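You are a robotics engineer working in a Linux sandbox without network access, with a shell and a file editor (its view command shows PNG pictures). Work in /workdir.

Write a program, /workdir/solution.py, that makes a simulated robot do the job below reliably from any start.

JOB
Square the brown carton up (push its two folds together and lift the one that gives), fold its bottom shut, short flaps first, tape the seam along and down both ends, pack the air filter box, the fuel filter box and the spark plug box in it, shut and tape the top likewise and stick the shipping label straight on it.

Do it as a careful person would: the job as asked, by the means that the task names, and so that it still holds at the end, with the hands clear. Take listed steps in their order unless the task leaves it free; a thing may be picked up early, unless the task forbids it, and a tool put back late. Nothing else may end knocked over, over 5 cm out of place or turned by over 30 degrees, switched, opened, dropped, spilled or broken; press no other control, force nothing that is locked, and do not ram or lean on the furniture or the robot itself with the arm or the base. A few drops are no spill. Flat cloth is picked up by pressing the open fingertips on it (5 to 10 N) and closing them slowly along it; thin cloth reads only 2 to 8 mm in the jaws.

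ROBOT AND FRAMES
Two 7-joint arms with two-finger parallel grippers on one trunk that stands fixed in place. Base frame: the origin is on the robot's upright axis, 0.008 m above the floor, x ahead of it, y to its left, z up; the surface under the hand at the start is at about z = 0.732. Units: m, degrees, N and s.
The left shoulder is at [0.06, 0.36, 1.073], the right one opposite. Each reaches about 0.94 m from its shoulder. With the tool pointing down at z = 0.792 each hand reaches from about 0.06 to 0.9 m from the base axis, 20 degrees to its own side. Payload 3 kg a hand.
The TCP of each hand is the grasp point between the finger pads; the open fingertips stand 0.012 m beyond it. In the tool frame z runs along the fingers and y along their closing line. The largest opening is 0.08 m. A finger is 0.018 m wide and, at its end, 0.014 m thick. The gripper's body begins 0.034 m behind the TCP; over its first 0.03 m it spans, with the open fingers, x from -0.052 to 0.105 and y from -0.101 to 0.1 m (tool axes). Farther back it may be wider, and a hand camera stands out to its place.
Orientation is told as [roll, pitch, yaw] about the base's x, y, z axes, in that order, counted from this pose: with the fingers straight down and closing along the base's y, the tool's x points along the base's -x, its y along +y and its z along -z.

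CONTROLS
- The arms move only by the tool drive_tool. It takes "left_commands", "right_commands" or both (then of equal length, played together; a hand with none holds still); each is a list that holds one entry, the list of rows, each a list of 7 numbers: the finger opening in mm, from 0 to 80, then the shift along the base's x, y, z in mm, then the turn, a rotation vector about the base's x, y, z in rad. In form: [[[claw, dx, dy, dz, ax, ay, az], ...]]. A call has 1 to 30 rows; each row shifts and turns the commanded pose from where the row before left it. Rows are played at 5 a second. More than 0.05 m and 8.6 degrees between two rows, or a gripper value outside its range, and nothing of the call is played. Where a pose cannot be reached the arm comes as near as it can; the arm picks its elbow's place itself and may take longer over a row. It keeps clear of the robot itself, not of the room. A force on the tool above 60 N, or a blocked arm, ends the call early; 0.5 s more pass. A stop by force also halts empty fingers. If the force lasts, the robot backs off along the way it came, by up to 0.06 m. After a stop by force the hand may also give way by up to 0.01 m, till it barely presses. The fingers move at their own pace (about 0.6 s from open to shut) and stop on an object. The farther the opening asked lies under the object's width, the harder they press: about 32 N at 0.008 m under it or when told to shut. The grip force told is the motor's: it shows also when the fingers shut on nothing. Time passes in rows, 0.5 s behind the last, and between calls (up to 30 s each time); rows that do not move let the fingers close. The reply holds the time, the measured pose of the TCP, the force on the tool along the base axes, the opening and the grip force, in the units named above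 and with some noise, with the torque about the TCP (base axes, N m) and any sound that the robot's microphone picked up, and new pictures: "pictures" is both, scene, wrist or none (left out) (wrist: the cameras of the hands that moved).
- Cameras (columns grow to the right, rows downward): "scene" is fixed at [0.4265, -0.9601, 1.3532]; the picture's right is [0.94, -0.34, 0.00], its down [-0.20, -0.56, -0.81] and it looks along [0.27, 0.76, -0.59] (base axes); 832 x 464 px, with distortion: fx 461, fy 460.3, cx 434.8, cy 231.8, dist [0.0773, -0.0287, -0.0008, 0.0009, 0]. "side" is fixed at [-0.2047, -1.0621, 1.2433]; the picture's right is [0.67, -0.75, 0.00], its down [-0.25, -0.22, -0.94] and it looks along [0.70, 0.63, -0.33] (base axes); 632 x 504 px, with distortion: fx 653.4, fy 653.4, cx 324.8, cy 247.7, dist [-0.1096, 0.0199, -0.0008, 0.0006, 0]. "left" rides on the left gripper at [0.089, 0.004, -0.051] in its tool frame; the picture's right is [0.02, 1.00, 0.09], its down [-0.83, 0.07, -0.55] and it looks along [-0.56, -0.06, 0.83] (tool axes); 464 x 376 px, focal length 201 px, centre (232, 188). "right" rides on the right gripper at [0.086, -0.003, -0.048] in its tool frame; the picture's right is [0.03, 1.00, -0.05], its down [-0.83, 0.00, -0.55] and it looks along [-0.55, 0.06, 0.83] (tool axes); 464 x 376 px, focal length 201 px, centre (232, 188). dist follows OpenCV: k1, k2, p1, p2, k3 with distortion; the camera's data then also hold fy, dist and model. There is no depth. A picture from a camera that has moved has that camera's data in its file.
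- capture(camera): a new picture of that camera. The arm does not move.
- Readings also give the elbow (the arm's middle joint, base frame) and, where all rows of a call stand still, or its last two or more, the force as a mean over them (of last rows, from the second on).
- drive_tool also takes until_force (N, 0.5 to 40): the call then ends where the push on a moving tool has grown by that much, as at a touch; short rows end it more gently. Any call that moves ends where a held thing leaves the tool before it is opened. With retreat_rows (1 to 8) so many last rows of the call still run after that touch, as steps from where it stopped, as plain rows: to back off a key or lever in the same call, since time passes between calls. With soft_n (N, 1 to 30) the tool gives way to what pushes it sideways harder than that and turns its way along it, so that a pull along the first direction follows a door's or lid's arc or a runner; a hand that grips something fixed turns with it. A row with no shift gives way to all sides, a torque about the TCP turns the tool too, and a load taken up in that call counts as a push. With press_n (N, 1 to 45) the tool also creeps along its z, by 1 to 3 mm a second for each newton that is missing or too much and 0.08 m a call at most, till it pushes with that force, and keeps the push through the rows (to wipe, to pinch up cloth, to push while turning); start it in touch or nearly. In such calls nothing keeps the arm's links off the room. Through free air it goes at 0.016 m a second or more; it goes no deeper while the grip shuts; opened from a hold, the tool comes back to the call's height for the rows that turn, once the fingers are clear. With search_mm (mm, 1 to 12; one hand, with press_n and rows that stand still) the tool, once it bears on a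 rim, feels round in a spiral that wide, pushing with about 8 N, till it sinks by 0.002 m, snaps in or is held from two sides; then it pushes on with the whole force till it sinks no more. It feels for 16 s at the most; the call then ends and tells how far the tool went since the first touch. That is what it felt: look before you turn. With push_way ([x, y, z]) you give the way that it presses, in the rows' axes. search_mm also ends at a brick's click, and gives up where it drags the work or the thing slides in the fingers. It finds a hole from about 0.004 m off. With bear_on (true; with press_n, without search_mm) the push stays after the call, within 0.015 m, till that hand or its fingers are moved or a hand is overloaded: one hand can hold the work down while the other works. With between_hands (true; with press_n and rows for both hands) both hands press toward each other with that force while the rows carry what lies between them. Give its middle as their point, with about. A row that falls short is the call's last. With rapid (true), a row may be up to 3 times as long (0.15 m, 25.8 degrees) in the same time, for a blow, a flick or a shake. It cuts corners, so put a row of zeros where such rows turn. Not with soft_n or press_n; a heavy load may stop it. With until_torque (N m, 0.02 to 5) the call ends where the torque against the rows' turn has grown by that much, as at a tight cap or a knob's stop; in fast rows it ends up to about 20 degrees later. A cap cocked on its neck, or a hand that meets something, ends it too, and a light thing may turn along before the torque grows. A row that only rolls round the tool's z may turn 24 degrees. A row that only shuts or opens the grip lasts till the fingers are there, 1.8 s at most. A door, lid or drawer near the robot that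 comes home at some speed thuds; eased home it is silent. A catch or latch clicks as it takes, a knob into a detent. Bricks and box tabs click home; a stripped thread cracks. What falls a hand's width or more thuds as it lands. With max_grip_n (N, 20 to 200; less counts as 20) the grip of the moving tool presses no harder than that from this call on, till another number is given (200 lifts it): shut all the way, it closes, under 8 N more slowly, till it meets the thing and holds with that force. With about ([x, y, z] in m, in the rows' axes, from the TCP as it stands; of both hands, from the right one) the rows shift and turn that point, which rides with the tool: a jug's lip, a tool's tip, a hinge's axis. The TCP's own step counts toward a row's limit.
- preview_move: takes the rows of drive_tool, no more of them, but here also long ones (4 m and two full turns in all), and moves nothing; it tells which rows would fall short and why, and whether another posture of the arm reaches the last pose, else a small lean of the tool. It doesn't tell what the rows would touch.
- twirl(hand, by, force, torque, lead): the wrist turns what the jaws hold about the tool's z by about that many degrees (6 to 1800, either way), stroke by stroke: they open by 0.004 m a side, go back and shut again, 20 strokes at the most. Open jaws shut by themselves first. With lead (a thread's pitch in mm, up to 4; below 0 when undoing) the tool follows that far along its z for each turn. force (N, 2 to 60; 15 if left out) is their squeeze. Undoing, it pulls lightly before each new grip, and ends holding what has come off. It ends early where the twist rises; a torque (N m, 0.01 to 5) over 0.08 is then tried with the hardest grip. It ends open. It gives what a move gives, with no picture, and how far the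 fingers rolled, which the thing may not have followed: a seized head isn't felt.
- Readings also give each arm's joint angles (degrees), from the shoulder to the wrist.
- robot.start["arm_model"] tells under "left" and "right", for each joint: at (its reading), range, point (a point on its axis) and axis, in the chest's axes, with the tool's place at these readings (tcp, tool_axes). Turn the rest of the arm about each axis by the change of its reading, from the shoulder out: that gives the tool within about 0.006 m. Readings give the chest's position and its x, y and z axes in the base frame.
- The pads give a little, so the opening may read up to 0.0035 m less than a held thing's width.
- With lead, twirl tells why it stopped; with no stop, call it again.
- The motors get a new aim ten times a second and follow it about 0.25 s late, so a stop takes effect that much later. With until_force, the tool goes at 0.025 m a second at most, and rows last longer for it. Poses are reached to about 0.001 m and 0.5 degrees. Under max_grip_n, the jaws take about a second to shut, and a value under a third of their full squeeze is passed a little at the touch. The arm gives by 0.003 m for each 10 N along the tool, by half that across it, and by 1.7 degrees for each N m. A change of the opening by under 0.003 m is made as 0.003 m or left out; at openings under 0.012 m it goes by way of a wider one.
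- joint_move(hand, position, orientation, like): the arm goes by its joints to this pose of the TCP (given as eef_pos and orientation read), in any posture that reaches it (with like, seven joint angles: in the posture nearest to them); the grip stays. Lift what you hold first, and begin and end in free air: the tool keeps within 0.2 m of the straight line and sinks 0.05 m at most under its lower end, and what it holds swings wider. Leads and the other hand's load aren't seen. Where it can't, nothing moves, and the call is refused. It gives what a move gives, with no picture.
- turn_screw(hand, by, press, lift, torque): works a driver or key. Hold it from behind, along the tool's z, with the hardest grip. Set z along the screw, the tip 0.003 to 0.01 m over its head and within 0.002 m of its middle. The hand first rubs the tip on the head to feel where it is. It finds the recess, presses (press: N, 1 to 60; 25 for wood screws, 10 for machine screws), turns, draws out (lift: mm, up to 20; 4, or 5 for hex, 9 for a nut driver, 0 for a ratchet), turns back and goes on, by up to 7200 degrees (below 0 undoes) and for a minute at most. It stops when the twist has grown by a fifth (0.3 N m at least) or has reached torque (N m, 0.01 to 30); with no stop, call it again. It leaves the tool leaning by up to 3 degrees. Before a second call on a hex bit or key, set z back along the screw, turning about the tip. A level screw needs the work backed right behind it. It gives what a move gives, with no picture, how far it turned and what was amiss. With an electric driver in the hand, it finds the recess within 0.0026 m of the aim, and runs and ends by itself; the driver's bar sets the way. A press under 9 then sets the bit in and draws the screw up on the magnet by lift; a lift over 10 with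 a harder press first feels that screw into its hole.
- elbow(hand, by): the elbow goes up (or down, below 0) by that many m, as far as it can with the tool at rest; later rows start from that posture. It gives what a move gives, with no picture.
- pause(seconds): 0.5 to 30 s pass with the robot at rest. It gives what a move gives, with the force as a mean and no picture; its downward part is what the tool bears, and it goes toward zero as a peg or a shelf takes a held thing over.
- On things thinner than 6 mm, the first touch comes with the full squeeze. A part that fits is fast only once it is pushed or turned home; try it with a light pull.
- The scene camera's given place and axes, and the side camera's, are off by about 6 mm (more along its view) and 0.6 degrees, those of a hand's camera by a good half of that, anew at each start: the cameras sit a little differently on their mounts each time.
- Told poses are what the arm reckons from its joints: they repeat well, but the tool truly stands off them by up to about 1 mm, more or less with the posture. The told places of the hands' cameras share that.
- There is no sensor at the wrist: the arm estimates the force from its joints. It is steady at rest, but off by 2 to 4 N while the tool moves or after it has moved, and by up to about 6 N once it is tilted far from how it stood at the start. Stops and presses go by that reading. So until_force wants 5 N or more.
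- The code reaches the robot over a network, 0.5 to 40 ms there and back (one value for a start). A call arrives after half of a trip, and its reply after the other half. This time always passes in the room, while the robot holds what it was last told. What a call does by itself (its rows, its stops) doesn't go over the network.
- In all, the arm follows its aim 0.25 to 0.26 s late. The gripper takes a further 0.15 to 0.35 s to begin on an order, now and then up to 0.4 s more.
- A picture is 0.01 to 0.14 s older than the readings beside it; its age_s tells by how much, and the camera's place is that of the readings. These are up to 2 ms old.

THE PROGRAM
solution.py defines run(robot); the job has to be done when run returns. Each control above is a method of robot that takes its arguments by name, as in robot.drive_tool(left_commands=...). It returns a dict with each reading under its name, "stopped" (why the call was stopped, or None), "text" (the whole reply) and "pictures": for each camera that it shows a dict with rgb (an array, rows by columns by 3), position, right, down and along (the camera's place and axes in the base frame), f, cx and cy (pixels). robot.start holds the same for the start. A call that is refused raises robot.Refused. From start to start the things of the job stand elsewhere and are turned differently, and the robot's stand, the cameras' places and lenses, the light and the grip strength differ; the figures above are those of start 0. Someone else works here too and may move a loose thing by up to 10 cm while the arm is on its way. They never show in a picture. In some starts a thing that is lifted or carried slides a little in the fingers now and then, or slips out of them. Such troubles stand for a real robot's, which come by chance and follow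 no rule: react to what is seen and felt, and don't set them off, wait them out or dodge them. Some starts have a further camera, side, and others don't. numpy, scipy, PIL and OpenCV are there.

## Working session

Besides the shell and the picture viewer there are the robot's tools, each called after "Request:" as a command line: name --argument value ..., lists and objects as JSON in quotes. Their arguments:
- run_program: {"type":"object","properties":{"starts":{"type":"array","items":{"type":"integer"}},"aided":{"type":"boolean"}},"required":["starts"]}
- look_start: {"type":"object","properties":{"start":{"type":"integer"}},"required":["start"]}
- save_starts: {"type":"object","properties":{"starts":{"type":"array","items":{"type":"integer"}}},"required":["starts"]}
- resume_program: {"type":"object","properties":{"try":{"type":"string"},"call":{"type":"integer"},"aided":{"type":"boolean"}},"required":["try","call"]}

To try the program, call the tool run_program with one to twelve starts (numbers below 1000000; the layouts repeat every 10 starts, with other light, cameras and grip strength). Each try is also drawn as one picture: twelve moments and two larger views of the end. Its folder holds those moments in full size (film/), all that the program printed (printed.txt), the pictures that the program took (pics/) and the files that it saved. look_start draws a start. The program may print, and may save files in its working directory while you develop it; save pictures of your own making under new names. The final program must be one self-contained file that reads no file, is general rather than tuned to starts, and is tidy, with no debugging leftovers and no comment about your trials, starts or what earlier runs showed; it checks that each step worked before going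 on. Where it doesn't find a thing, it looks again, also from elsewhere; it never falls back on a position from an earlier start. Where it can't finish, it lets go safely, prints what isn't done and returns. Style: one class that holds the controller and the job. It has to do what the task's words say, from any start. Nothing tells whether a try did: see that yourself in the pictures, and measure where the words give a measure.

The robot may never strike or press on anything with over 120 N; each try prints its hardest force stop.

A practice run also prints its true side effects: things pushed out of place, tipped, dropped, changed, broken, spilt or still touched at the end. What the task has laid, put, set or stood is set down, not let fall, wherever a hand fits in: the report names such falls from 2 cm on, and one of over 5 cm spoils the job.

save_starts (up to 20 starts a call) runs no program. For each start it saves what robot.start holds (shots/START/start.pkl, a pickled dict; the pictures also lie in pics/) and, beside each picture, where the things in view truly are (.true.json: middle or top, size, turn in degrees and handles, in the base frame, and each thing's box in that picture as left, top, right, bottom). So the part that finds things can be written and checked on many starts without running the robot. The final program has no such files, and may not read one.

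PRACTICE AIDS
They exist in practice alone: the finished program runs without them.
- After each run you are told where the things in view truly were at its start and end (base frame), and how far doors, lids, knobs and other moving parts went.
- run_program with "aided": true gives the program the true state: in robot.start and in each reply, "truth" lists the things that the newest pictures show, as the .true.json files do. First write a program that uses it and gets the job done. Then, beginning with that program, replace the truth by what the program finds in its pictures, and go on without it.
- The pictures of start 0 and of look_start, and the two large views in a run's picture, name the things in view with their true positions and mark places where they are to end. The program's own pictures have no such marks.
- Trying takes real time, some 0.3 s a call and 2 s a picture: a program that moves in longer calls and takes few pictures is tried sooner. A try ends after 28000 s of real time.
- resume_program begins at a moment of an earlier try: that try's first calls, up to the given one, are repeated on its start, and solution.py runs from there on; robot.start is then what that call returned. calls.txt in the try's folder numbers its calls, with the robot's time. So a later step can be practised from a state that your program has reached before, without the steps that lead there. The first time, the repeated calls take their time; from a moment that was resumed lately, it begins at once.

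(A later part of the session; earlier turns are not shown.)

```bash
cd /workdir && cat src/a_base.py src/b_paths.py
```

```text
"""Erects a flat carton, tapes its bottom, packs three boxes, tapes its top and labels it."""
import contextlib
import itertools

import cv2
import numpy as np
from scipy import ndimage, optimize
from scipy.spatial.transform import Rotation

X, Y, Z = np.eye(3)
LEVEL = np.array([1.0, 1.0, 0.0])
HANDS = ('left', 'right')
SIDE = {'left': 1, 'right': -1}
OTHER = {'left': 'right', 'right': 'left'}
IMPOSSIBLE = 6  # the cost from which a planned grip isn't tried

# The robot. Spheres are (x, y, z, radius) in the frame of the tool or of the forearm.
TOOL_DOWN = np.diag([-1.0, 1.0, -1.0])
SHOULDER = {hand: np.array([0.06, 0.36 * SIDE[hand], 1.073]) for hand in HANDS}
UPPER_ARM, FOREARM, WRIST = np.array([[0.0825, 0, 0.316], [-0.0825, 0, 0.384], [-0.088, 0, 0.207]])
JOINT_LOW, JOINT_HIGH = np.radians([[-164, -99, -164, 26, -164, -33, -209], [164, 99, 164, 174, 164, 179, 119]])
TIP, TIP_HALF, TIP_THICK = 0.0117, 0.0087, 0.0125
HAND_SPHERES = np.array(
    [(0.002, y, z, 0.027) for y in (-0.078, -0.04, 0, 0.04, 0.078) for z in (-0.062, -0.095)]
    + [(-0.034, 0, -0.065, 0.024), (0.094, 0, -0.066, 0.02), (0.055, 0, -0.088, 0.012), (0, -0.055, -0.135, 0.03),
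       (0, 0, -0.14, 0.046), (0, 0, -0.19, 0.048), (0, 0, -0.24, 0.05)])
FOREARM_SPHERES = np.array([(0, 0, 0, 0.056), (0, 0.085, 0, 0.05), (0, 0.085, -0.08, 0.04),
                            (0, 0.05, -0.17, 0.05), (0, 0, -0.25, 0.06), (0.08, 0, -0.38, 0.08)])

# The carton: inside length and width, flap depth, card thickness, and creases from the middle.
LENGTH, WIDTH, FLAP, CARD = 0.22, 0.15, 0.075, 0.0034
LONG_CREASE, SHORT_CREASE = 0.0505, 0.047
END_WALL, SIDE_WALL = (LENGTH + CARD) / 2, (WIDTH + CARD) / 2
LID = LONG_CREASE + CARD / 2
ON_FLAPS, ON_SIDE, ON_END = LONG_CREASE + FLAP, WIDTH / 2 + CARD, LENGTH / 2 + CARD
TAPE_END, FLAT_ANGLE, QUARTER_TURN = 0.044, 2, 70

# The tape gun as it lies: from the table under the handle's middle, x toward the head and z up.
GUN_HEIGHT, ROLLER_RADIUS = 0.029, 0.012
GUN_ROLL, GUN_ROLLER = np.array([[0.1305, 0.0285, GUN_HEIGHT], [0.2342, -0.0328, GUN_HEIGHT]])

GOODS = {'spark plug box': np.array([0.085, 0.028, 0.028]),
         'air filter box': np.array([0.11, 0.055, 0.04]),
         'fuel filter box': np.array([0.07, 0.042, 0.04])}
THINGS = ('carton', 'gun', 'feeder', 'board', *GOODS)
STANCES = {'gun': (0, 1), 'spark plug box': (0, 2), 'air filter box': (0, 1, 2), 'fuel filter box': (0, 2)}
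LABEL, FEEDER, LABEL_OVERHANG = np.array([0.114, 0.076, 0.0]), np.array([0.118, 0.12, 0.075]), 0.026


# ---------------------------------------------------------------- geometry
# A pose is (position, axes), a waypoint (position, axes, opening in mm), a box (middle, axes, half sizes).

def unit(v):
    return np.asarray(v, float) / np.linalg.norm(v, axis=-1, keepdims=True)


def cos(degrees):
    return np.cos(np.radians(degrees))


def sin(degrees):
    return np.sin(np.radians(degrees))


def turn(axis, degrees):
    return Rotation.from_rotvec(unit(axis) * np.radians(degrees)).as_matrix()


def rotvec(axes):
    return Rotation.from_matrix(axes).as_rotvec()


def heading(v):
    return np.degrees(np.arctan2(v[1], v[0]))


def wrap(degrees, about=0.0, period=360.0):
    return (degrees - about + period / 2) % period - period / 2 + about


def aim(z, x):
    """Axes with the given z, and with x as near to the given one as can be."""
    z = unit(z)
    x = unit(x - z * (x @ z))
    return np.column_stack([x, np.cross(z, x), z])


def within(frame, thing):
    """A pose, waypoint or box that is told in a frame, told outside of it."""
    return (frame[0] + frame[1] @ thing[0], frame[1] @ thing[1], *thing[2:])


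def inverse(pose):
    return -pose[1].T @ pose[0], pose[1].T


def placed(frame, paths):
    return {hand: [within(frame, point) for point in path] for hand, path in paths.items()}


def blend(a, b, share):
    swing = Rotation.from_rotvec(rotvec(b[1] @ a[1].T) * share).as_matrix()
    return (a[0] + (b[0] - a[0]) * share, swing @ a[1], *b[2:])


def apart(a, b):
    """How far two poses differ, a turn counted by the way that it gives at a hand's length."""
    return np.hypot(np.linalg.norm(a[0] - b[0]), 0.1 * np.linalg.norm(rotvec(a[1] @ b[1].T)))


def shifted(point, by):
    return (point[0] + by, *point[1:])


def opened(point, opening):
    return point[0], point[1], opening


def filled(box, radius=0.012):
    """Spheres that stand for a box."""
    middle, axes, half = box
    inner = np.maximum(np.asarray(half) - radius, 0)
    grid = np.array(list(itertools.product(*[np.linspace(-h, h, int(np.ceil(h / 0.02)) + 1) for h in inner])))
    return np.column_stack([middle + grid @ axes.T, np.full(len(grid), radius * 1.2)])


def placed_spheres(frame, spheres):
    return np.column_stack([frame[0] + spheres[:, :3] @ frame[1].T, spheres[:, 3]])


def clearance(spheres, boxes):
    """The least distance between the spheres and the boxes."""
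    least = 1.0
    for middle, axes, half in boxes:
        over = np.abs((spheres[..., :3] - middle) @ axes) - half
        distance = np.linalg.norm(np.maximum(over, 0), axis=-1) + np.minimum(over.max(-1), 0)
        least = min(least, (distance - spheres[..., 3]).min())
    return least


def separation(spheres, others):
    """The least distance from each set of spheres to some other spheres."""
    spheres = spheres[..., None, :]
    return (np.linalg.norm(spheres[..., :3] - others[:, :3], axis=-1) - spheres[..., 3] - others[:, 3]).min((-1, -2))


# ---------------------------------------------------------------- kinematics

def joint_turn(angle, about):
    i, j = (about + 1) % 3, (about + 2) % 3
    axes = np.zeros(np.shape(angle) + (3, 3))
    axes[..., about, about] = 1
    axes[..., i, i] = axes[..., j, j] = np.cos(angle)
    axes[..., j, i] = np.sin(angle)
    axes[..., i, j] = -axes[..., j, i]
    return axes


def arm_frames(hand, joints):
    """The poses of the forearm, at the wrist, and of the tool."""
    q = np.moveaxis(joints * np.array([-SIDE[hand], 1] * 4)[:7], -1, 0)
    upper = joint_turn(q[0], 2) @ joint_turn(q[1], 1) @ joint_turn(q[2], 2)
    lower = upper @ joint_turn(q[3], 1)
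    wrist = SHOULDER[hand] + upper @ UPPER_ARM + lower @ FOREARM
    forearm = lower @ joint_turn(q[4], 2)
    bent = forearm @ joint_turn(q[5], 1)
    return (wrist, forearm), (wrist + bent @ WRIST, bent @ joint_turn(q[6], 2))


def arm_spheres(hand, joints, opening=80, load=()):
    """Spheres that stand for the forearm, the hand and its load, for each row of joints."""
    fingers = [(0, side * (opening / 2000 + y), z, r) for side in (-1, 1)
               for y, z, r in ((0.006, 0.002, 0.0095), (0.015, -0.022, 0.013))]
    parts = []
    for (place, axes), spheres in zip(arm_frames(hand, joints), (FOREARM_SPHERES, np.array([*HAND_SPHERES, *load, *fingers]))):
        middles = place[:, None] + spheres[:, :3] @ axes.transpose(0, 2, 1)
        parts.append(np.dstack([middles, np.broadcast_to(spheres[:, 3], middles.shape[:2])]))
    return np.concatenate(parts, axis=1)


def postures(hand, path, count=110):
    """For each pose, postures that are sampled along the last joint, and their strain (infinite if void)."""
    sense = -SIDE[hand]
    place = np.array([point[0] for point in path]) - SHOULDER[hand]
    q7 = np.tile(np.linspace(JOINT_LOW[6], JOINT_HIGH[6], count), 2)
    bent = np.array([point[1] for point in path])[:, None] @ joint_turn(-sense * q7, 2)
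    reach = np.einsum('pnij,pi->pnj', bent, place) - WRIST
    a, b = np.linalg.norm(UPPER_ARM), np.linalg.norm(FOREARM)
    cos4 = ((reach ** 2).sum(-1) - a * a - b * b) / (2 * a * b)
    q4 = np.arccos(UPPER_ARM @ FOREARM / a / b) + np.arccos(np.clip(cos4, -1, 1))
    arm = joint_turn(-q4, 1) @ UPPER_ARM + FOREARM
    sin5 = -reach[..., 1] / arm[..., 0]
    q5 = np.arcsin(np.clip(sin5, -1, 1))
    q5[:, count:] = np.pi - q5[:, count:]
    q6 = np.arctan2(arm[..., 0] * np.cos(q5), arm[..., 2]) - np.arctan2(reach[..., 0], reach[..., 2])
    upper = bent @ joint_turn(-q6, 1) @ joint_turn(-q5, 2) @ joint_turn(-q4, 1)
    flip = np.where(upper[..., 0, 2] - upper[..., 2, 0] >= 0, 1, -1)
    joints = np.stack([sense * np.arctan2(flip * upper[..., 1, 2], flip * upper[..., 0, 2]),
                       flip * np.arccos(np.clip(upper[..., 2, 2], -1, 1)),
                       sense * np.arctan2(flip * upper[..., 2, 1], -flip * upper[..., 2, 0]),
                       q4, sense * q5, q6, np.broadcast_to(q7, q6.shape)], -1)
    joints = wrap(joints, (JOINT_LOW + JOINT_HIGH) / 2, 2 * np.pi)
    margin = np.degrees(np.minimum(joints - JOINT_LOW, JOINT_HIGH - joints))
    strain = (np.maximum(1 - margin / 25, 0) ** 2).sum(-1) + 0.3 * upper[..., 2, 1] ** 2 + 0.02 * joints[..., 2] ** 2
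    strain += 4 * np.maximum(0.2 - upper[..., 2, 2], 0)
    return joints, np.where((np.abs(cos4) < 1) & (np.abs(sin5) < 1) & (margin.min(-1) > 2), strain, np.inf)


def easiest(hand, path, count=110):
    """The easiest posture for each pose by itself, and its strain."""
    joints, strain = postures(hand, path, count)
    best = (np.arange(len(path)), strain.argmin(1))
    return joints[best], strain[best]


def first_posture(hand, path, now, other_arm, inertia=0.01):
    """The posture at the first pose that keeps off the other arm and from which the rest of the path follows easily."""
    joints, strain = postures(hand, path, 220)
    layers = [(q[np.isfinite(s)], s[np.isfinite(s)]) for q, s in zip(joints, strain)]
    if not len(layers[0][0]):
        raise RuntimeError(f'a place is out of reach of the {hand} hand')
    later, cost = None, 0
    for q, s in reversed([layer for layer in layers if len(layer[0])]):
        cost = s if later is None else s + (cost + 0.3 * ((q[:, None] - later) ** 2).sum(-1)).min(1)
        later = q
    near = np.maximum(0.12 - separation(arm_spheres(hand, later)[:, :len(FOREARM_SPHERES)], other_arm), 0)
    return later[np.argmin(cost + (near / 0.1) ** 2 + inertia * ((later - now) ** 2).sum(-1))]


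# ---------------------------------------------------------------- hand poses
# They are told in the carton's frame: on the table under its middle, x along its length and z up.
# While it lies crosswise x points to the robot's right; once it stands lengthwise, away from the robot.

def at_fold(side, lean, x, z):
    """The fingertips' inner edge at a fold of the flat carton."""
    axes = aim(-cos(lean) * Z - side * sin(lean) * X, side * X)
    return x * X + z * Z - axes @ [-TIP_HALF, 0, TIP], axes, 50


def at_lifted_fold(angle, inward, down, lean=0):
    return at_fold(1, lean, LENGTH / 2 + WIDTH * cos(angle) - inward, CARD + WIDTH * sin(angle) - down)


def raising_paths(start):
    """Both folds are pushed together and the right one is lifted from an angle till the walls stand upright."""
    edge = -LENGTH / 2
    left = [at_fold(-1, 9, edge - 0.006, 0.0045), at_fold(-1, 9, edge + 0.003, 0.0035)]
    if start < 6:
        fold = LENGTH / 2 + WIDTH
        left.append(at_fold(-1, 9, edge + 0.008, 0.0035))
        right = [at_fold(1, 15, fold + 0.006, 0.007), at_fold(1, 15, fold - 0.003, 0.007), at_fold(1, 15, fold - 0.008, 0.013)]
    else:
        right = [at_lifted_fold(start, inward, 0.003, np.clip(25 - start / 2, 0, 15)) for inward in (-0.01, 0.003)]
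    for angle in (6, 9, 12, 16, *range(20, 91, 5)):
        if angle > start:
            left.append(at_fold(-1, 9 if angle <= 20 else 15, edge + np.interp(angle, (20, 25, 66, 90), (6, 3, 3, -23)) / 1000, 0.0035))
            right.append(at_lifted_fold(angle, np.interp(angle, (20, 25, 50, 55), (7, 4, 4, 2)) / 1000,
                                        np.interp(angle, (20, 55), (0.002, 0.007)), np.clip(25 - angle / 2, 0, 15)))
    return {'left': left, 'right': right}


def clamping_paths(axis, half, stages, slope=9):
    """The hands face each other along an axis that points to the right one. Stages: (middle, roll, gap)."""
    paths = {}
    for hand in HANDS:
        out = -SIDE[hand] * axis
        paths[hand] = []
        for middle, roll, gap in stages:
            axes = turn(axis, roll) @ aim(-cos(slope) * out - sin(slope) * Z, Z)
            paths[hand].append((middle + out * (half + gap) - axes @ [TIP_HALF, 0, TIP], axes, 60))
    return paths


def pinching_paths(middle, angles, rise, opening):
    """Each hand has the free edge of a long flap between its fingers. The flaps stand upright or are bent outward."""
    paths = {}
    for hand, angle, lean in zip(('right', 'left'), angles, (-5, 20)):
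        out = SIDE[hand] * Y
        span = cos(angle) * Z - sin(angle) * out
        x, lean, camera = (-SIDE[hand] * 0.07, lean, -SIDE[hand]) if max(angles) > -30 else (-0.03, 20, -1)
        edge = x * X + SIDE_WALL * out + (middle + LONG_CREASE) * Z + (FLAP - 0.012 + rise) * span
        paths[hand] = [(edge, aim(sin(lean) * X - cos(lean) * span, camera * X), opening)]
    return paths


def long_flap_paths(middle, stages):
    """The inner fingertips at (outward, up, lean) from the creases of the long flaps."""
    paths = {hand: [] for hand in HANDS}
    for hand, (outward, up, lean) in itertools.product(HANDS, stages):
        out = SIDE[hand] * Y
        axes = aim(-cos(lean) * Z - sin(lean) * out, -X)
        tip = out * (SIDE_WALL + outward) + (middle + LONG_CREASE + up) * Z
        paths[hand].append((tip - TIP * axes[:, 2] + 0.04 * (cos(lean) * out - sin(lean) * Z), axes, 80))
    return paths


def pulling_out(angle, radius=0.05):
    return radius * sin(angle) - CARD / 2 * cos(angle), radius * cos(angle) + CARD / 2 * sin(angle), 20


def pushing_in(angle):
    lean = np.interp(angle, (20, 70), (45, 28))
    behind = TIP_THICK if angle < 90 - lean else 0
    radius = np.interp(angle, (-20, 10), (0.052, 0.04)) + behind
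    return (CARD / 2 * cos(angle) - radius * sin(angle) + behind * cos(lean),
            CARD / 2 * sin(angle) + radius * cos(angle) - behind * sin(lean), lean)


def short_flap_paths(middle, stages):
    """Both fingertips of each hand on a short flap. Stages: (its angle, distance from its crease, gap)."""
    paths = {hand: [] for hand in HANDS}
    for (hand, leans), (angle, radius, gap) in itertools.product((('left', (25, 35, 20)), ('right', (-8, 5, 10))), stages):
        out, lean = -SIDE[hand] * X, np.interp(angle, (0, 100, 160), leans)
        axes = aim(-cos(lean) * Z - sin(lean) * out, out)
        along, off = cos(angle) * Z - sin(angle) * out, cos(angle) * out + sin(angle) * Z
        touch = END_WALL * out + (middle + SHORT_CREASE) * Z + radius * along + (CARD / 2 + gap) * off
        edge = TIP_HALF * np.clip((angle + lean - 90) / 15, -1, 1)
        paths[hand].append((touch - axes @ [edge, 0, TIP], axes, 30))
    return paths


def on_lid(middle, x, y, rise, lean=0, opening=80):
    """The fingertips on the shut flaps; a leaning hand comes from the left."""
    axes = aim(-cos(lean) * Z - sin(lean) * Y, -Y if lean else -X)
    return np.array([x, y, middle + LID + TIP * cos(lean) + TIP_HALF * sin(lean) + rise]), axes, opening


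def gun_at(middle, x, rise, slope):
    """The gun's pose with its roller at x and so far over the lid, its handle sloping up toward the robot."""
    ahead = cos(slope) * X - sin(slope) * Z
    axes = aim(-Y, ahead)
    return x * X + (middle + LID + rise) * Z - axes @ GUN_ROLLER, axes


def gun_grip(lean=8, tilt=0):
    """The tool's pose on the handle, in the gun's frame."""
    return 0.03 * X + GUN_HEIGHT * Z, turn(X, tilt) @ aim(sin(lean) * X - cos(lean) * Z, -X), 60 - abs(tilt) / 2


def box_grip(size, way, lean=27):
    """The tool's pose on a box, in the frame at the middle of its base; the camera is toward way * x."""
    along, depth = 0.016 * (lean == 27), 0.012 if lean < 40 else 0.004
    return (way * min(along, size[0] / 2 - 0.014) * X + max(size[2] - depth, 0.024) * Z,
            aim(way * sin(lean) * X - cos(lean) * Z, way * X), min(1000 * size[1] + 22, 80))


def pressing(point, yaw, lean, opening):
    """The fingertips' lower edge on a point."""
    axes = turn(Z, yaw) @ aim(sin(lean) * X - cos(lean) * Z, X)
    return point - axes @ [-TIP_HALF * np.sign(lean), 0, TIP], axes, opening


def box_presses(half, way):
    """The ways to draw a box along by its top, as (hand, waypoint, reluctance); it is pressed toward its rear, lest it roll."""
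    return [(hand, pressing(np.array([end * (half[0] - 0.014), -way[1] * (half[1] - 0.01), 2 * half[2]]), yaw, lean, 0), lean / 100 + abs(end) / 5)
            for hand in HANDS for end in (0, -1, 1) for yaw in range(0, 360, 15) for lean in (0, 20, 32)]


def settled(grip, tilt=0):
    """A grip once the thing has turned square to the jaws, and with the hand tilted from there."""
    closing = grip[1][:, 1] * np.sign(grip[1][1, 1])
    return grip[0], turn(X, tilt) @ Rotation.from_quat([*np.cross(closing, Y), 1 + closing[1]]).as_matrix() @ grip[1], grip[2]


def label_grip(x, rise, pitch, opening, way):
    """The tool points along x and down, and its fingers close on the label's faces."""
    return x * X + rise * Z, aim(cos(pitch) * X - sin(pitch) * Z, way * Y), opening


def peeling_path(way):
    """In the label's frame: one finger goes under its free end, and it is lifted off its feeder."""
    edge = -LABEL[0] / 2
    return [label_grip(edge + x, FEEDER[2] + rise, 32, opening, way)
            for x, rise, opening in ((-0.03, 0.08, 46), (-0.02, 0.02, 46), (0.01, 0.02, 46), (0.01, 0.02, 0), (0.015, 0.06, 0), (0.015, 0.13, 0))]


def laying_path(way):
    """From the label's place on the lid: its hanging end comes down first and is laid flat."""
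    return [label_grip(x, rise, 40, 0, way) for x, rise in ((-0.018, 0.13), (-0.018, 0.08), (-0.037, 0.055), (-0.047, 0.035))]


def pinning_grips(hand):
    """From the label's place on the lid: the ways to set the shut fingertips on its far end, from the hand's own side."""
    return [(hand, pressing(0.04 * X, -SIDE[hand] * yaw, lean, 0), lean / 200) for yaw in range(60, 181, 15) for lean in (0, 20, 32)]


def packing_poses(name, hand, base, beside):
    """The poses of a box on its way down, for a hand that has its camera toward the box's x.

    The boxes lie crosswise and keep clear of the short flaps' swing: the slim one beside a stack of the others.
    """
    if name == 'spark plug box':
        stages = [(0.103 * sin(tilt), base + 0.03 + tilt / 1200, tilt) for tilt in range(0, -29, -7)]
    else:
        stages = [(np.clip(beside, 0.003, 0.012), base + rise, -2) for rise in (0.04, 0)]
    return [(x * X + z * Z, turn(Y, -tilt) @ turn(Z, -90 * SIDE[hand])) for x, z, tilt in [(0, 0.18, 0), *stages]]


def joined(*many):
    return {hand: [point for paths in many for point in paths.get(hand, ())] for hand in HANDS}
```

```bash
cd /workdir && cat src/d_control.py src/f_planning.py src/g_handling.py
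```

```text
class CartonPacker:
    """The controller and the job. A step that fails raises RuntimeError."""

    def __init__(self, robot):
        self.robot = robot
        self.reading = robot.start
        self.heard = ''
        self.aimed = {hand: (*self.pose(hand), 80) for hand in HANDS}
        self.mount = {hand: within(inverse(self.pose(hand)), camera_pose(robot.start['pictures'][hand])) for hand in HANDS}
        self.camera_error = {hand: np.zeros(6) for hand in HANDS}
        self.balance = {}
        self.held = {}
        self.table = 0.74
        self.table_edges = []
        self.frames, self.boxes, self.homes = {}, {}, {}
        self.forms = {'carton': [FLAT_ANGLE], 'gun': [], 'feeder': [], 'label': [], 'board': [], **{name: [1] for name in GOODS}}
        self.stances = dict.fromkeys(self.forms, 0)
        self.middle = 0
        self.flaws = []
        self.squaring_place = self.work_place = self.gun_rest = self.swept = None

    # ------------------------------------------------------------ readings

    def call(self, control, **arguments):
        try:
            reply = getattr(self.robot, control)(**arguments)
        except self.robot.Refused as refusal:
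            raise RuntimeError(f'{control} was refused: {refusal}') from None
        if 'left_eef_pos' in reply:
            self.reading = reply
        self.heard += ' '.join(line for line in reply['text'].splitlines() if 'heard' in line)
        return reply

    def pose(self, hand):
        turned = Rotation.from_euler('xyz', self.reading[hand + '_orientation'], degrees=True)
        return np.array(self.reading[hand + '_eef_pos']), turned.as_matrix() @ TOOL_DOWN

    def joints(self, hand):
        return np.radians(self.reading[hand + '_joint angles'])

    def force(self, hand):
        return np.array(self.reading[hand + '_ft_force'])

    def squeeze(self, hand):
        return self.reading[hand + '_grasp_force']

    def gap(self, hand):
        return self.reading[hand + '_finger_gap']

    # ------------------------------------------------------------ motion

    def move(self, paths, step=0.04, swing=8.0, hold=0, slack=0.014, **options):
        """Takes the hands through their waypoints together. Returns whether a guard stopped them."""
        rows = {hand: [] for hand in paths}
        aimed = dict(self.aimed)
        for i in range(max(map(len, paths.values()))):
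            goals = {hand: path[min(i, len(path) - 1)] for hand, path in paths.items()}
            legs = {hand: (goal[0] - aimed[hand][0], rotvec(goal[1] @ aimed[hand][1].T)) for hand, goal in goals.items()}
            count = int(np.ceil(max(max(np.linalg.norm(shift) / step, np.degrees(np.linalg.norm(spin)) / swing, 1)
                                    for shift, spin in legs.values()) - 1e-6))
            for hand, (shift, spin) in legs.items():
                aimed[hand] = (*goals[hand], aimed[hand][2])[:3]
                rows[hand] += [np.r_[aimed[hand][2], shift * 1000 / count, spin / count].tolist()] * count
        for hand in paths:
            rows[hand] += [[float(aimed[hand][2])] + [0.0] * 6] * hold
        self.aimed = aimed
        for first in range(0, len(rows[hand]), 30):
            reply = self.call('drive_tool', **{h + '_commands': [rows[h][first:first + 30]] for h in paths}, **options)
            why = reply['stopped']
            for hand in HANDS:
                if why or hand + ' hand out of reach' in reply['text']:
                    self.aimed = {**self.aimed, hand: (*self.pose(hand), aimed[hand][2])}
            if why and 'left the tool' in why or any(self.squeeze(hand) < 0.4 for hand in self.held):
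                self.lose_load()
                raise RuntimeError('it slipped out of the fingers')
            if why and 'until_force' in options and 'limit' not in why:
                return True
            if why:
                raise RuntimeError(why.split(' (the readings')[0])
        for hand in paths:
            if apart(self.aimed[hand], aimed[hand]) > slack:
                raise RuntimeError(f'the {hand} hand fell short of its aim')
        return False

    def lose_load(self):
        """What was held is taken to lie under the hand until it is found again."""
        for hand, (name, grip) in self.held.items():
            self.note(name, self.resting(name, place_of(within(self.pose(hand), inverse(grip)))))
        self.held = {}

    def nudge(self, hand, by, **options):
        return self.move({hand: [shifted(self.aimed[hand], by)]}, **options)

    def grip(self, hand, opening, force=200):
        self.move({hand: [opened(self.aimed[hand], opening)]}, hold=2, max_grip_n=force)

    def obstacles(self, *left_out):
        return [box for name, boxes in self.boxes.items() if name not in left_out for box in boxes]

    def arm(self, hand, joints):
        """The spheres of an arm with what it holds, for each row of joints."""
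        load = ()
        if hand in self.held:
            name, grip = self.held[hand]
            load = np.vstack([filled(within(inverse(grip), box)) for box in self.model(name, self.forms[name])[2]])
        return arm_spheres(hand, joints, self.aimed[hand][2], load)

    def arm_now(self, hand):
        return self.arm(hand, self.joints(hand)[None])[0]

    def raised(self, hand, pose, level):
        """The pose lifted to a level, and drawn toward the shoulder as far as reach asks."""
        if level <= pose[0][2]:
            return pose
        lifted = shifted(pose, (level - pose[0][2]) * Z)
        choices = [shifted(lifted, unit((SHOULDER[hand] - pose[0]) * LEVEL) * d) for d in np.arange(0, 0.14, 0.01)]
        joints, strain = easiest(hand, choices)
        return choices[np.argmax(np.isfinite(strain) & (joints[:, 3] > JOINT_LOW[3] + 0.2))]

    def route(self, hand, path):
        """The lowest way to the start of a path that is clear, or else the clearest, and its distance from the other arm."""
        now, other = self.joints(hand), self.arm_now(OTHER[hand])
        obstacles = self.obstacles(*[name for name, _ in self.held.values()])
        wound = (now[6] - np.clip(now[6], JOINT_LOW[6] + 0.6, JOINT_HIGH[6] - 0.6)) * (hand not in self.held)
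        start = within(self.aimed[hand], (0 * X, joint_turn(SIDE[hand] * wound, 2), self.aimed[hand][2]))

        def way(leave, arrive):
            up, over = self.raised(hand, start, leave), self.raised(hand, path[0], arrive)
            begin = now if leave <= self.aimed[hand][0][2] else first_posture(hand, [up], now, other, 10)
            joints = np.linspace(begin, first_posture(hand, [over] + path, now, other), 25)
            spheres, (places, axes) = self.arm(hand, joints), arm_frames(hand, joints)[1]
            if hand in self.held:
                sag = (np.linspace(up[0], over[0], 25) - places) * Z
                places, spheres[..., :3] = places + sag, spheres[..., :3] + sag[:, None]
            distance = separation(np.vstack([*spheres, spheres[-1] + np.r_[path[0][0] - over[0], 0]]), other)
            room = min(clearance(spheres, obstacles), (spheres[..., 2] - spheres[..., 3]).min() - self.table + 0.01)
            return min(room, 0.025) + min(distance, 0.025), distance, up, list(zip(places, axes))[3:-1:3] + [over], joints[-1]

        levels, ways = self.table + np.r_[0, np.arange(0.12, 0.5, 0.04)], []
        for level in levels:
            ways.append(way(level, level))
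            if ways[-1][0] == 0.05:
                break
        top = np.argmax([merit for merit, *_ in ways])
        lower = (way(*ends) for low in levels[:top] for ends in ((levels[top], low), (low, levels[top])) if hand in self.held)
        return next((choice for choice in lower if choice[0] >= ways[top][0]), ways[top])[1:]

    def travel(self, hand, path, beside=False):
        """Goes through free air to the start of a path. The other arm makes way, unless it is at work."""
        path = [(*path[i], self.aimed[hand][2])[:3] for i in np.unique(np.linspace(0, len(path) - 1, 5).astype(int))]
        distance, up, across, posture = self.route(hand, path)
        joints, strain = easiest(hand, path)
        ahead = self.arm(hand, joints[np.isfinite(strain)]).reshape(-1, 4)
        for aside in () if beside or OTHER[hand] in self.held else (0.42, 0.7):
            if distance < 0.05 or len(ahead) and separation(ahead, self.arm_now(OTHER[hand])) < 0.05:
                self.retire(OTHER[hand], aside)
                distance, up, across, posture = self.route(hand, path)
        if up[0][2] > self.aimed[hand][0][2] + 0.001:
            self.move({hand: [up]}, slack=0.06)
        if hand in self.held or apart(up, across[-1]) < 0.05 or not self.swing_to(hand, across[-1], posture):
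            if distance < 0:
                raise RuntimeError('the arms are in each other\'s way')
            self.move({hand: across if apart(up, across[-1]) > 0.05 else across[-1:]}, step=0.025, slack=0.04)
        if apart(self.aimed[hand], path[0]) > 0.0001 or self.aimed[hand][2] != path[0][2]:
            self.move({hand: [path[0]]})

    def swing_to(self, hand, pose, posture):
        angles = Rotation.from_matrix(pose[1] @ TOOL_DOWN).as_euler('xyz', degrees=True)
        try:
            reply = self.call('joint_move', hand=hand, position=pose[0].tolist(), orientation=angles.tolist(),
                              like=np.degrees(posture).tolist())
        except RuntimeError:
            return False
        self.aimed[hand] = opened(self.pose(hand) if reply['stopped'] else pose, self.aimed[hand][2])
        if reply['stopped']:
            raise RuntimeError(reply['stopped'])
        return True

    def travel_both(self, paths):
        self.travel('left', paths['left'])
        self.travel('right', paths['right'], beside=True)
        self.confirm_carton()

    def retire(self, hand, aside=0.42):
        self.travel(hand, [(np.array([0.45, aside * SIDE[hand], 1.04]), TOOL_DOWN, 80)], beside=True)

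    # ------------------------------------------------------------ planning

    def burden(self, frame, paths, room, footing):
        """How hard some work is at a place, and the spheres that it sweeps there."""
        swept, strain = [placed_spheres(frame, room)], 0
        for hand, path in placed(frame, paths).items():
            joints, strains = easiest(hand, path, 40)
            strain = max(strain, min(strains.max(), 10 + np.isinf(strains).sum()))
            swept.append(arm_spheres(hand, joints[np.isfinite(strains)]).reshape(-1, 4))
        swept = np.vstack(swept)
        tight = max(0.03 - clearance(swept, self.obstacles('carton', *GOODS)), 0)
        overhang = max(0.005 - self.inset(corners(within(frame, footing))).min(), 0)
        return strain + (tight / 0.02) ** 2 + (overhang / 0.025) ** 2, swept

    def best_place_for(self, work, places, reluctance):
        """The place that suits some work best: the best of the given ones, and then of those next to it."""
        def cost(place):
            return self.burden(level_frame(*place, self.table), *work)[0] + reluctance(place)

        best = min(places, key=cost)
        for steps in ((0.015, 0.025, 5), (0.007, 0.012, 2.5)):
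            best = min((np.add(best, np.multiply(steps, way)) for way in itertools.product((0, -1, 1), repeat=3)), key=cost)
        return level_frame(*best, self.table)

    def choose_places(self):
        """Where the carton is squared up and where it is closed: within reach of both arms and clear of all that stays."""
        squaring, closing = squaring_work(), closing_work()
        now, flat = self.frames['carton'], filled(FLAT_CARTON, 0.006)
        fixed = self.obstacles('carton', *GOODS)
        room = min(clearance(placed_spheres(now, flat), fixed), 0.015)

        def slide(place):
            return np.vstack([placed_spheres(blend(now, level_frame(*place, self.table), share), flat) for share in (0.2, 0.5, 1)])

        def sliding(place):
            far = np.linalg.norm((np.array(place) - place_of(now)) / (0.5, 0.5, 60))
            return far + 0.3 * (far > 0.001) + (max(room - clearance(slide(place), fixed), 0) / 0.006) ** 2

        self.work_place = self.best_place_for(closing, itertools.product((0.62, 0.65, 0.68), np.arange(-0.25, 0.16, 0.05), (-20, -10)),
                                              lambda place: (place[1] + 0.08) ** 2 * 8 + ((place[2] + 14) / 25) ** 2)
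        places = itertools.product((0.64, 0.68, 0.72), np.arange(-0.2, 0.21, 0.05), (-105, -93, -81, -69))
        self.squaring_place = self.best_place_for(squaring, [place_of(now), *places], sliding)
        self.swept = np.vstack([self.burden(self.work_place, *closing)[1], self.burden(self.squaring_place, *squaring)[1],
                                slide(place_of(self.squaring_place))])
        self.swept = self.swept[self.swept[:, 2] - self.swept[:, 3] < self.table + 0.09]

    def grips(self, name):
        """The ways to take a thing, as (hand, waypoint in its frame, reluctance); those without reluctance suit its use."""
        middle, _, half = self.model(name, self.forms[name])[1][0]
        if name == 'gun':
            return [('right', shifted(gun_grip(lean, tilt), (middle[2] - GUN_HEIGHT) * Z), abs(lean - 8) / 100 + abs(tilt) / 40)
                    for lean in (8, -15, 30) for tilt in (0, -15, 15, -24, 24, -32, 32)]
        return [(hand, box_grip(2 * half, way, lean), abs(lean - 27) / 200) for hand in HANDS for way in (1, -1) for lean in (27, 0, 45)]

    def handiness(self, name, frame):
        """The cost of the easiest grip on a thing that lies at a place."""
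        return self.grip_costs(self.grips(name), frame, self.obstacles(name)).min()

    def grip_costs(self, grips, frame, obstacles):
        """How hard each grip is for a thing that lies at a place."""
        costs = []
        for hand, grip, reluctance in grips:
            point = within(frame, grip)
            joints, strain = easiest(hand, [point, shifted(point, 0.05 * Z)], 60)
            spheres = arm_spheres(hand, joints[:1], grip[2])
            room = min(clearance(spheres + np.outer(np.linspace(0, 0.1, 4), [0, 0, 1, 0])[:, None], obstacles),
                       (spheres[:, :-4, 2] - spheres[:, :-4, 3]).min() - self.table)
            costs.append(strain.max() + reluctance + (max(0.01 - room, 0) / 0.01) ** 2 + IMPOSSIBLE * (room < -0.009))
        return np.array(costs)

    def release(self, name, hand, grip, frame):
        """How hard it is to set a thing down at a place, and the tool's pose there. What doesn't lie flat is tipped over."""
        body = np.vstack([corners(box) for box in self.model(name, self.forms[name])[2]]) - grip[0]
        tilts = (0, -15, 15, -24, 24) if not self.stances[name] else (-38,) if name == 'gun' else (-44, 44)
        grips = [(hand, shifted(settled(grip, tilt), -(grip[0][2] + (body @ turn(X, tilt)[2]).min()) * Z), abs(tilt) / 20) for tilt in tilts]
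        costs = self.grip_costs(grips, frame, self.obstacles(name))
        return costs.min(), grips[costs.argmin()][1]

    def free_places(self, near, radius):
        """Places on the table that are free so far around, the nearest first."""
        places = GRID[::6, ::6].reshape(-1, 3) + self.table * Z
        places = places[(self.inset(places) > radius) & (places[:, 0] < 0.9)]
        return (place for place in places[np.argsort(np.linalg.norm(places - near, axis=1))]
                if clearance(np.r_[place, radius], self.obstacles()) > 0)

    def awkwardness(self, name, frame):
        """How badly a place suits a thing that has to stay out of the way and be taken later."""
        boxes = [within(frame, box) for box in self.model(name, self.forms[name])[2]]
        inside = self.inset(np.vstack([corners(box) for box in boxes])).min()
        cost = (max(0.02 - min(clearance(self.swept, boxes), inside + 0.01), 0) / 0.012) ** 2
        if cost > 4:
            return cost
        later = [within(self.work_place, box) for box in standing_carton(LID, 90, (-55, 0, -55, 0))]
        proper = [grip for grip in self.grips(name) if not grip[2]]
        return cost + min(self.grip_costs(proper, frame, self.obstacles(name, 'carton') + later).min(), 4)

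    def handy_place(self, name):
        """A place near by where a box can be gripped, and that it can slide to."""
        now, own = self.frames[name], filled(self.model(name, self.forms[name])[2][0])

        def cost(shift):
            way = np.vstack([placed_spheres(shifted(now, share * shift), own) for share in (0.4, 0.7, 1)])
            room = min(clearance(way, self.obstacles(name)), self.inset(way[:, :3]).min())
            return (max(self.handiness(name, shifted(now, share * shift)) for share in (0.8, 1))
                    + (max(0.02 - room, 0) / 0.012) ** 2 + 3 * np.linalg.norm(shift))

        return shifted(now, min((far * turn(Z, yaw) @ X for far in (0.04, 0.07, 0.1, 0.14) for yaw in range(0, 360, 15)), key=cost))

    def place_clear_of(self, name):
        """A place near by for the standing carton that leaves a hand the most room at a thing."""
        now, body = self.frames['carton'], filled(block((LENGTH, WIDTH, 0.05)))
        own = np.vstack([filled(box) for box in self.boxes[name]])
        pinch = pinching_paths(self.middle, (-50, -50), 0, 0), body, block((LENGTH, WIDTH, 0))

        def cost(shift):
            outside = self.obstacles('carton', *[other for other in GOODS if self.in_carton(self.frames[other][0])])
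            room = min(clearance(placed_spheres(shifted(now, share * shift), body), outside) for share in (0.3, 0.6, 1))
            return (self.burden(shifted(now, shift), *pinch)[0] + (max(0.01 - room, 0) / 0.01) ** 2
                    - 20 * separation(placed_spheres(shifted(now, shift), body), own))

        return shifted(now, min((far * turn(Z, yaw) @ X for far in (0.06, 0.1, 0.14) for yaw in range(0, 360, 15)), key=cost))

    def parking_place(self, name):
        """A good place for a thing that it can be carried to from where it lies."""
        grips, others, now = self.grips(name), self.obstacles(name), self.frames[name]
        here = self.grip_costs(grips, now, others)
        usable = np.argsort(here)[:8]
        own = np.vstack([filled(box) for box in self.model(name, self.forms[name])[2]])
        best = np.inf, now
        for place in self.free_places(now[0], 0.0 if name == 'gun' else 0.04):
            far = 2 * np.linalg.norm(place - now[0])
            if far + here.min() > best[0]:
                break
            for yaw in np.arange(-90, 91, 30):
                frame = place, turn(Z, yaw) @ now[1]
                cost = far + abs(yaw) / 600 + (max(0.03 - clearance(placed_spheres(frame, own), others), 0) / 0.012) ** 2
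                cost += self.awkwardness(name, frame) if cost < min(best[0], 4) else np.inf
                if cost + here.min() < min(best[0], IMPOSSIBLE):
                    there = self.grip_costs([(grips[i][0], settled(grips[i][1]), 0) for i in usable], frame, others)
                    best = min(best, (cost + np.maximum(here[usable], there).min(), frame), key=lambda choice: choice[0])
        return best[1]

    # ------------------------------------------------------------ handling

    def touch(self, hand, way, force=6):
        """Moves on till the tool meets something, and returns where it stands then."""
        if not self.nudge(hand, way, step=0.003, until_force=force):
            raise RuntimeError(f'the {hand} hand felt nothing')
        self.nudge(hand, 0.001 * unit(way), hold=1)
        return self.pose(hand)[0]

    def grip_gently(self, hand, width):
        """Shuts the jaws on a light box a little farther each time, till they just hold it.

        They go by whole millimetres from where they stand; easing the order off at once keeps them from pressing on.
        """
        point, target = self.aimed[hand], 1.02 * width
        for _ in range(12):
            self.grip(hand, width + 6)
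            target = 1000 * self.gap(hand) - np.ceil(1000 * self.gap(hand) - target + 0.3)
            self.move({hand: [(point[0], point[1] @ turn(Y, 1.15), target), opened(point, target + 1.3)]}, hold=3)
            if self.squeeze(hand) > 2.2:
                return

    def take(self, name, bias):
        """Grips a thing and lifts it; a bias adds to the cost of each way to take it. Returns the hand."""
        width = 2000 * self.model(name, self.forms[name])[1][0][2][1]
        for _ in range(5):
            grips = self.grips(name)
            costs = self.grip_costs(grips, self.frames[name], self.obstacles(name)) + [bias(*grip) for grip in grips]
            if costs.min() > IMPOSSIBLE:
                raise RuntimeError(f'the {name} cannot be got at')
            hand, grip, _ = grips[costs.argmin()]
            planned = within(self.frames[name], grip)
            self.travel(hand, [opened(self.raised(hand, planned, planned[0][2] + 0.09), 80), planned])
            self.find(name, [self.picture(hand)])
            grip = self.grips(name)[costs.argmin()][1]
            goal = within(self.frames[name], grip)
            if apart(goal, planned) < 0.025 and apart(goal, self.aimed[hand]) < 0.16:
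                break
        self.move({hand: [shifted(goal, 0.03 * Z)]})
        if self.move({hand: [goal]}, until_force=10):
            raise RuntimeError(f'the fingers met something over the {name}')
        if name in GOODS:
            self.grip_gently(hand, width)
        else:
            self.grip(hand, 0)
        if self.squeeze(hand) < 1 or not 0.6 * width < 1000 * self.gap(hand) < width + 22:
            raise RuntimeError(f'the fingers missed the {name}')
        self.held[hand] = name, settled(grip)
        self.homes.setdefault(name, self.frames[name])
        self.nudge(hand, 0.025 * Z, step=0.01)
        return hand

    def put(self, hand, frame):
        """Sets what a hand holds down on the table, and looks where it has come to lie."""
        name, grip = self.held[hand]
        goal = opened(within(frame, self.release(name, hand, grip, frame)[1]), self.aimed[hand][2])
        self.travel(hand, [shifted(goal, 0.03 * Z), goal])
        self.move({hand: [shifted(goal, -0.001 * Z)]}, step=0.004, until_force=8)
        self.let_go(hand, 80 if self.stances[name] else grip[2])
        self.note(name, frame)
        away = shifted(self.aimed[hand], 0.015 * Z - 0.025 * goal[1][:, 2])
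        self.move({hand: [away, opened(self.raised(hand, away, goal[0][2] + 0.09), 80)]}, hold=1)
        self.find(name, [self.picture(hand)])

    def let_go(self, hand, opening):
        del self.held[hand]
        self.grip(hand, opening)

    def drag(self, name, goal, presses, force):
        """Slides a thing toward a place under the fingertips of one hand, unless it has been moved meanwhile."""
        now = self.frames[name]
        costs = sum(self.grip_costs(presses, frame, self.obstacles(name)) for frame in (now, goal))
        if costs.min() > IMPOSSIBLE:
            raise RuntimeError(f'the {name} cannot be got at')
        hand, press, _ = presses[costs.argmin()]
        self.find(name, [self.view_from(hand, within(now, press)[0] + 0.26 * Z, within(now, press)[0])])
        if apart(now, self.frames[name]) > 0.03:
            return False
        path = [within(blend(self.frames[name], goal, share), press) for share in np.linspace(0, 1, 6)]
        self.travel(hand, [shifted(path[0], 0.02 * Z)] + path)
        depth = self.touch(hand, -0.03 * Z, force)[2] - path[0][0][2] - 0.002
        self.move({hand: [shifted(point, depth * Z) for point in path]}, step=0.01, swing=2)
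        self.nudge(hand, 0.04 * Z, step=0.01)
        self.note(name, goal)
        self.find(name, [self.view_from(hand, path[-1][0] + 0.26 * Z, path[-1][0])])
        return True

    def relocate(self, name, frame):
        self.put(self.take(name, lambda hand, grip, _: self.release(name, hand, grip, frame)[0]), frame)

    def park(self, name, tolerance=0.8):
        """Sees to it that a thing lies flat, out of the way and handy."""
        for _ in range(6):
            now = self.frames[name]
            hard = self.handiness(name, now)
            if hard > 1.5 and self.middle and not self.in_carton(now[0]) and clearance(np.r_[now[0], 0.15], self.boxes['carton']) < 0:
                self.bring_carton(self.place_clear_of(name))
                hard = self.handiness(name, now)
            if hard > tolerance and name in GOODS and not self.in_carton(now[0]):
                goal = self.handy_place(name)
                self.drag(name, goal, box_presses(self.boxes[name][0][2], unit(goal[0] - now[0]) @ now[1]), 5)
                continue
            awkward = self.awkwardness(name, now)
            better = self.parking_place(name) if awkward > tolerance else now
            if not self.stances[name] and self.awkwardness(name, better) > awkward - 0.4:
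                return
            self.relocate(name, better)

    def clear_away(self, name):
        self.find(name)
        self.park(name)

    def back_off(self):
        """Draws the hands back and up. A box or the gun is put back, or else lowered till it rests on something."""
        for hand in HANDS:
            with contextlib.suppress(RuntimeError):
                if self.squeeze(hand) > 1 and hand not in self.held:
                    self.grip(hand, min(1000 * self.gap(hand) + 20, 80))
                self.nudge(hand, 0.02 * Z - 0.04 * self.aimed[hand][1][:, 2], step=0.015)
        for hand in [hand for hand, (name, _) in self.held.items() if name != 'label']:
            with contextlib.suppress(RuntimeError):
                self.put(hand, self.frames[self.held[hand][0]])
            if hand in self.held:
                with contextlib.suppress(RuntimeError):
                    self.nudge(hand, (self.table - self.aimed[hand][0][2]) * Z, until_force=7)
            if hand in self.held:
                self.let_go(hand, 70)

    def attempt(self, step, *arguments, tries=4):
        """Each step begins by looking, so one that fails is begun again."""
        for left in reversed(range(tries)):
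            try:
                return step(*arguments)
            except RuntimeError as trouble:
                print(f'{step.__name__}: {trouble}')
                self.back_off()
                if not left:
                    raise RuntimeError(trouble) from None
```

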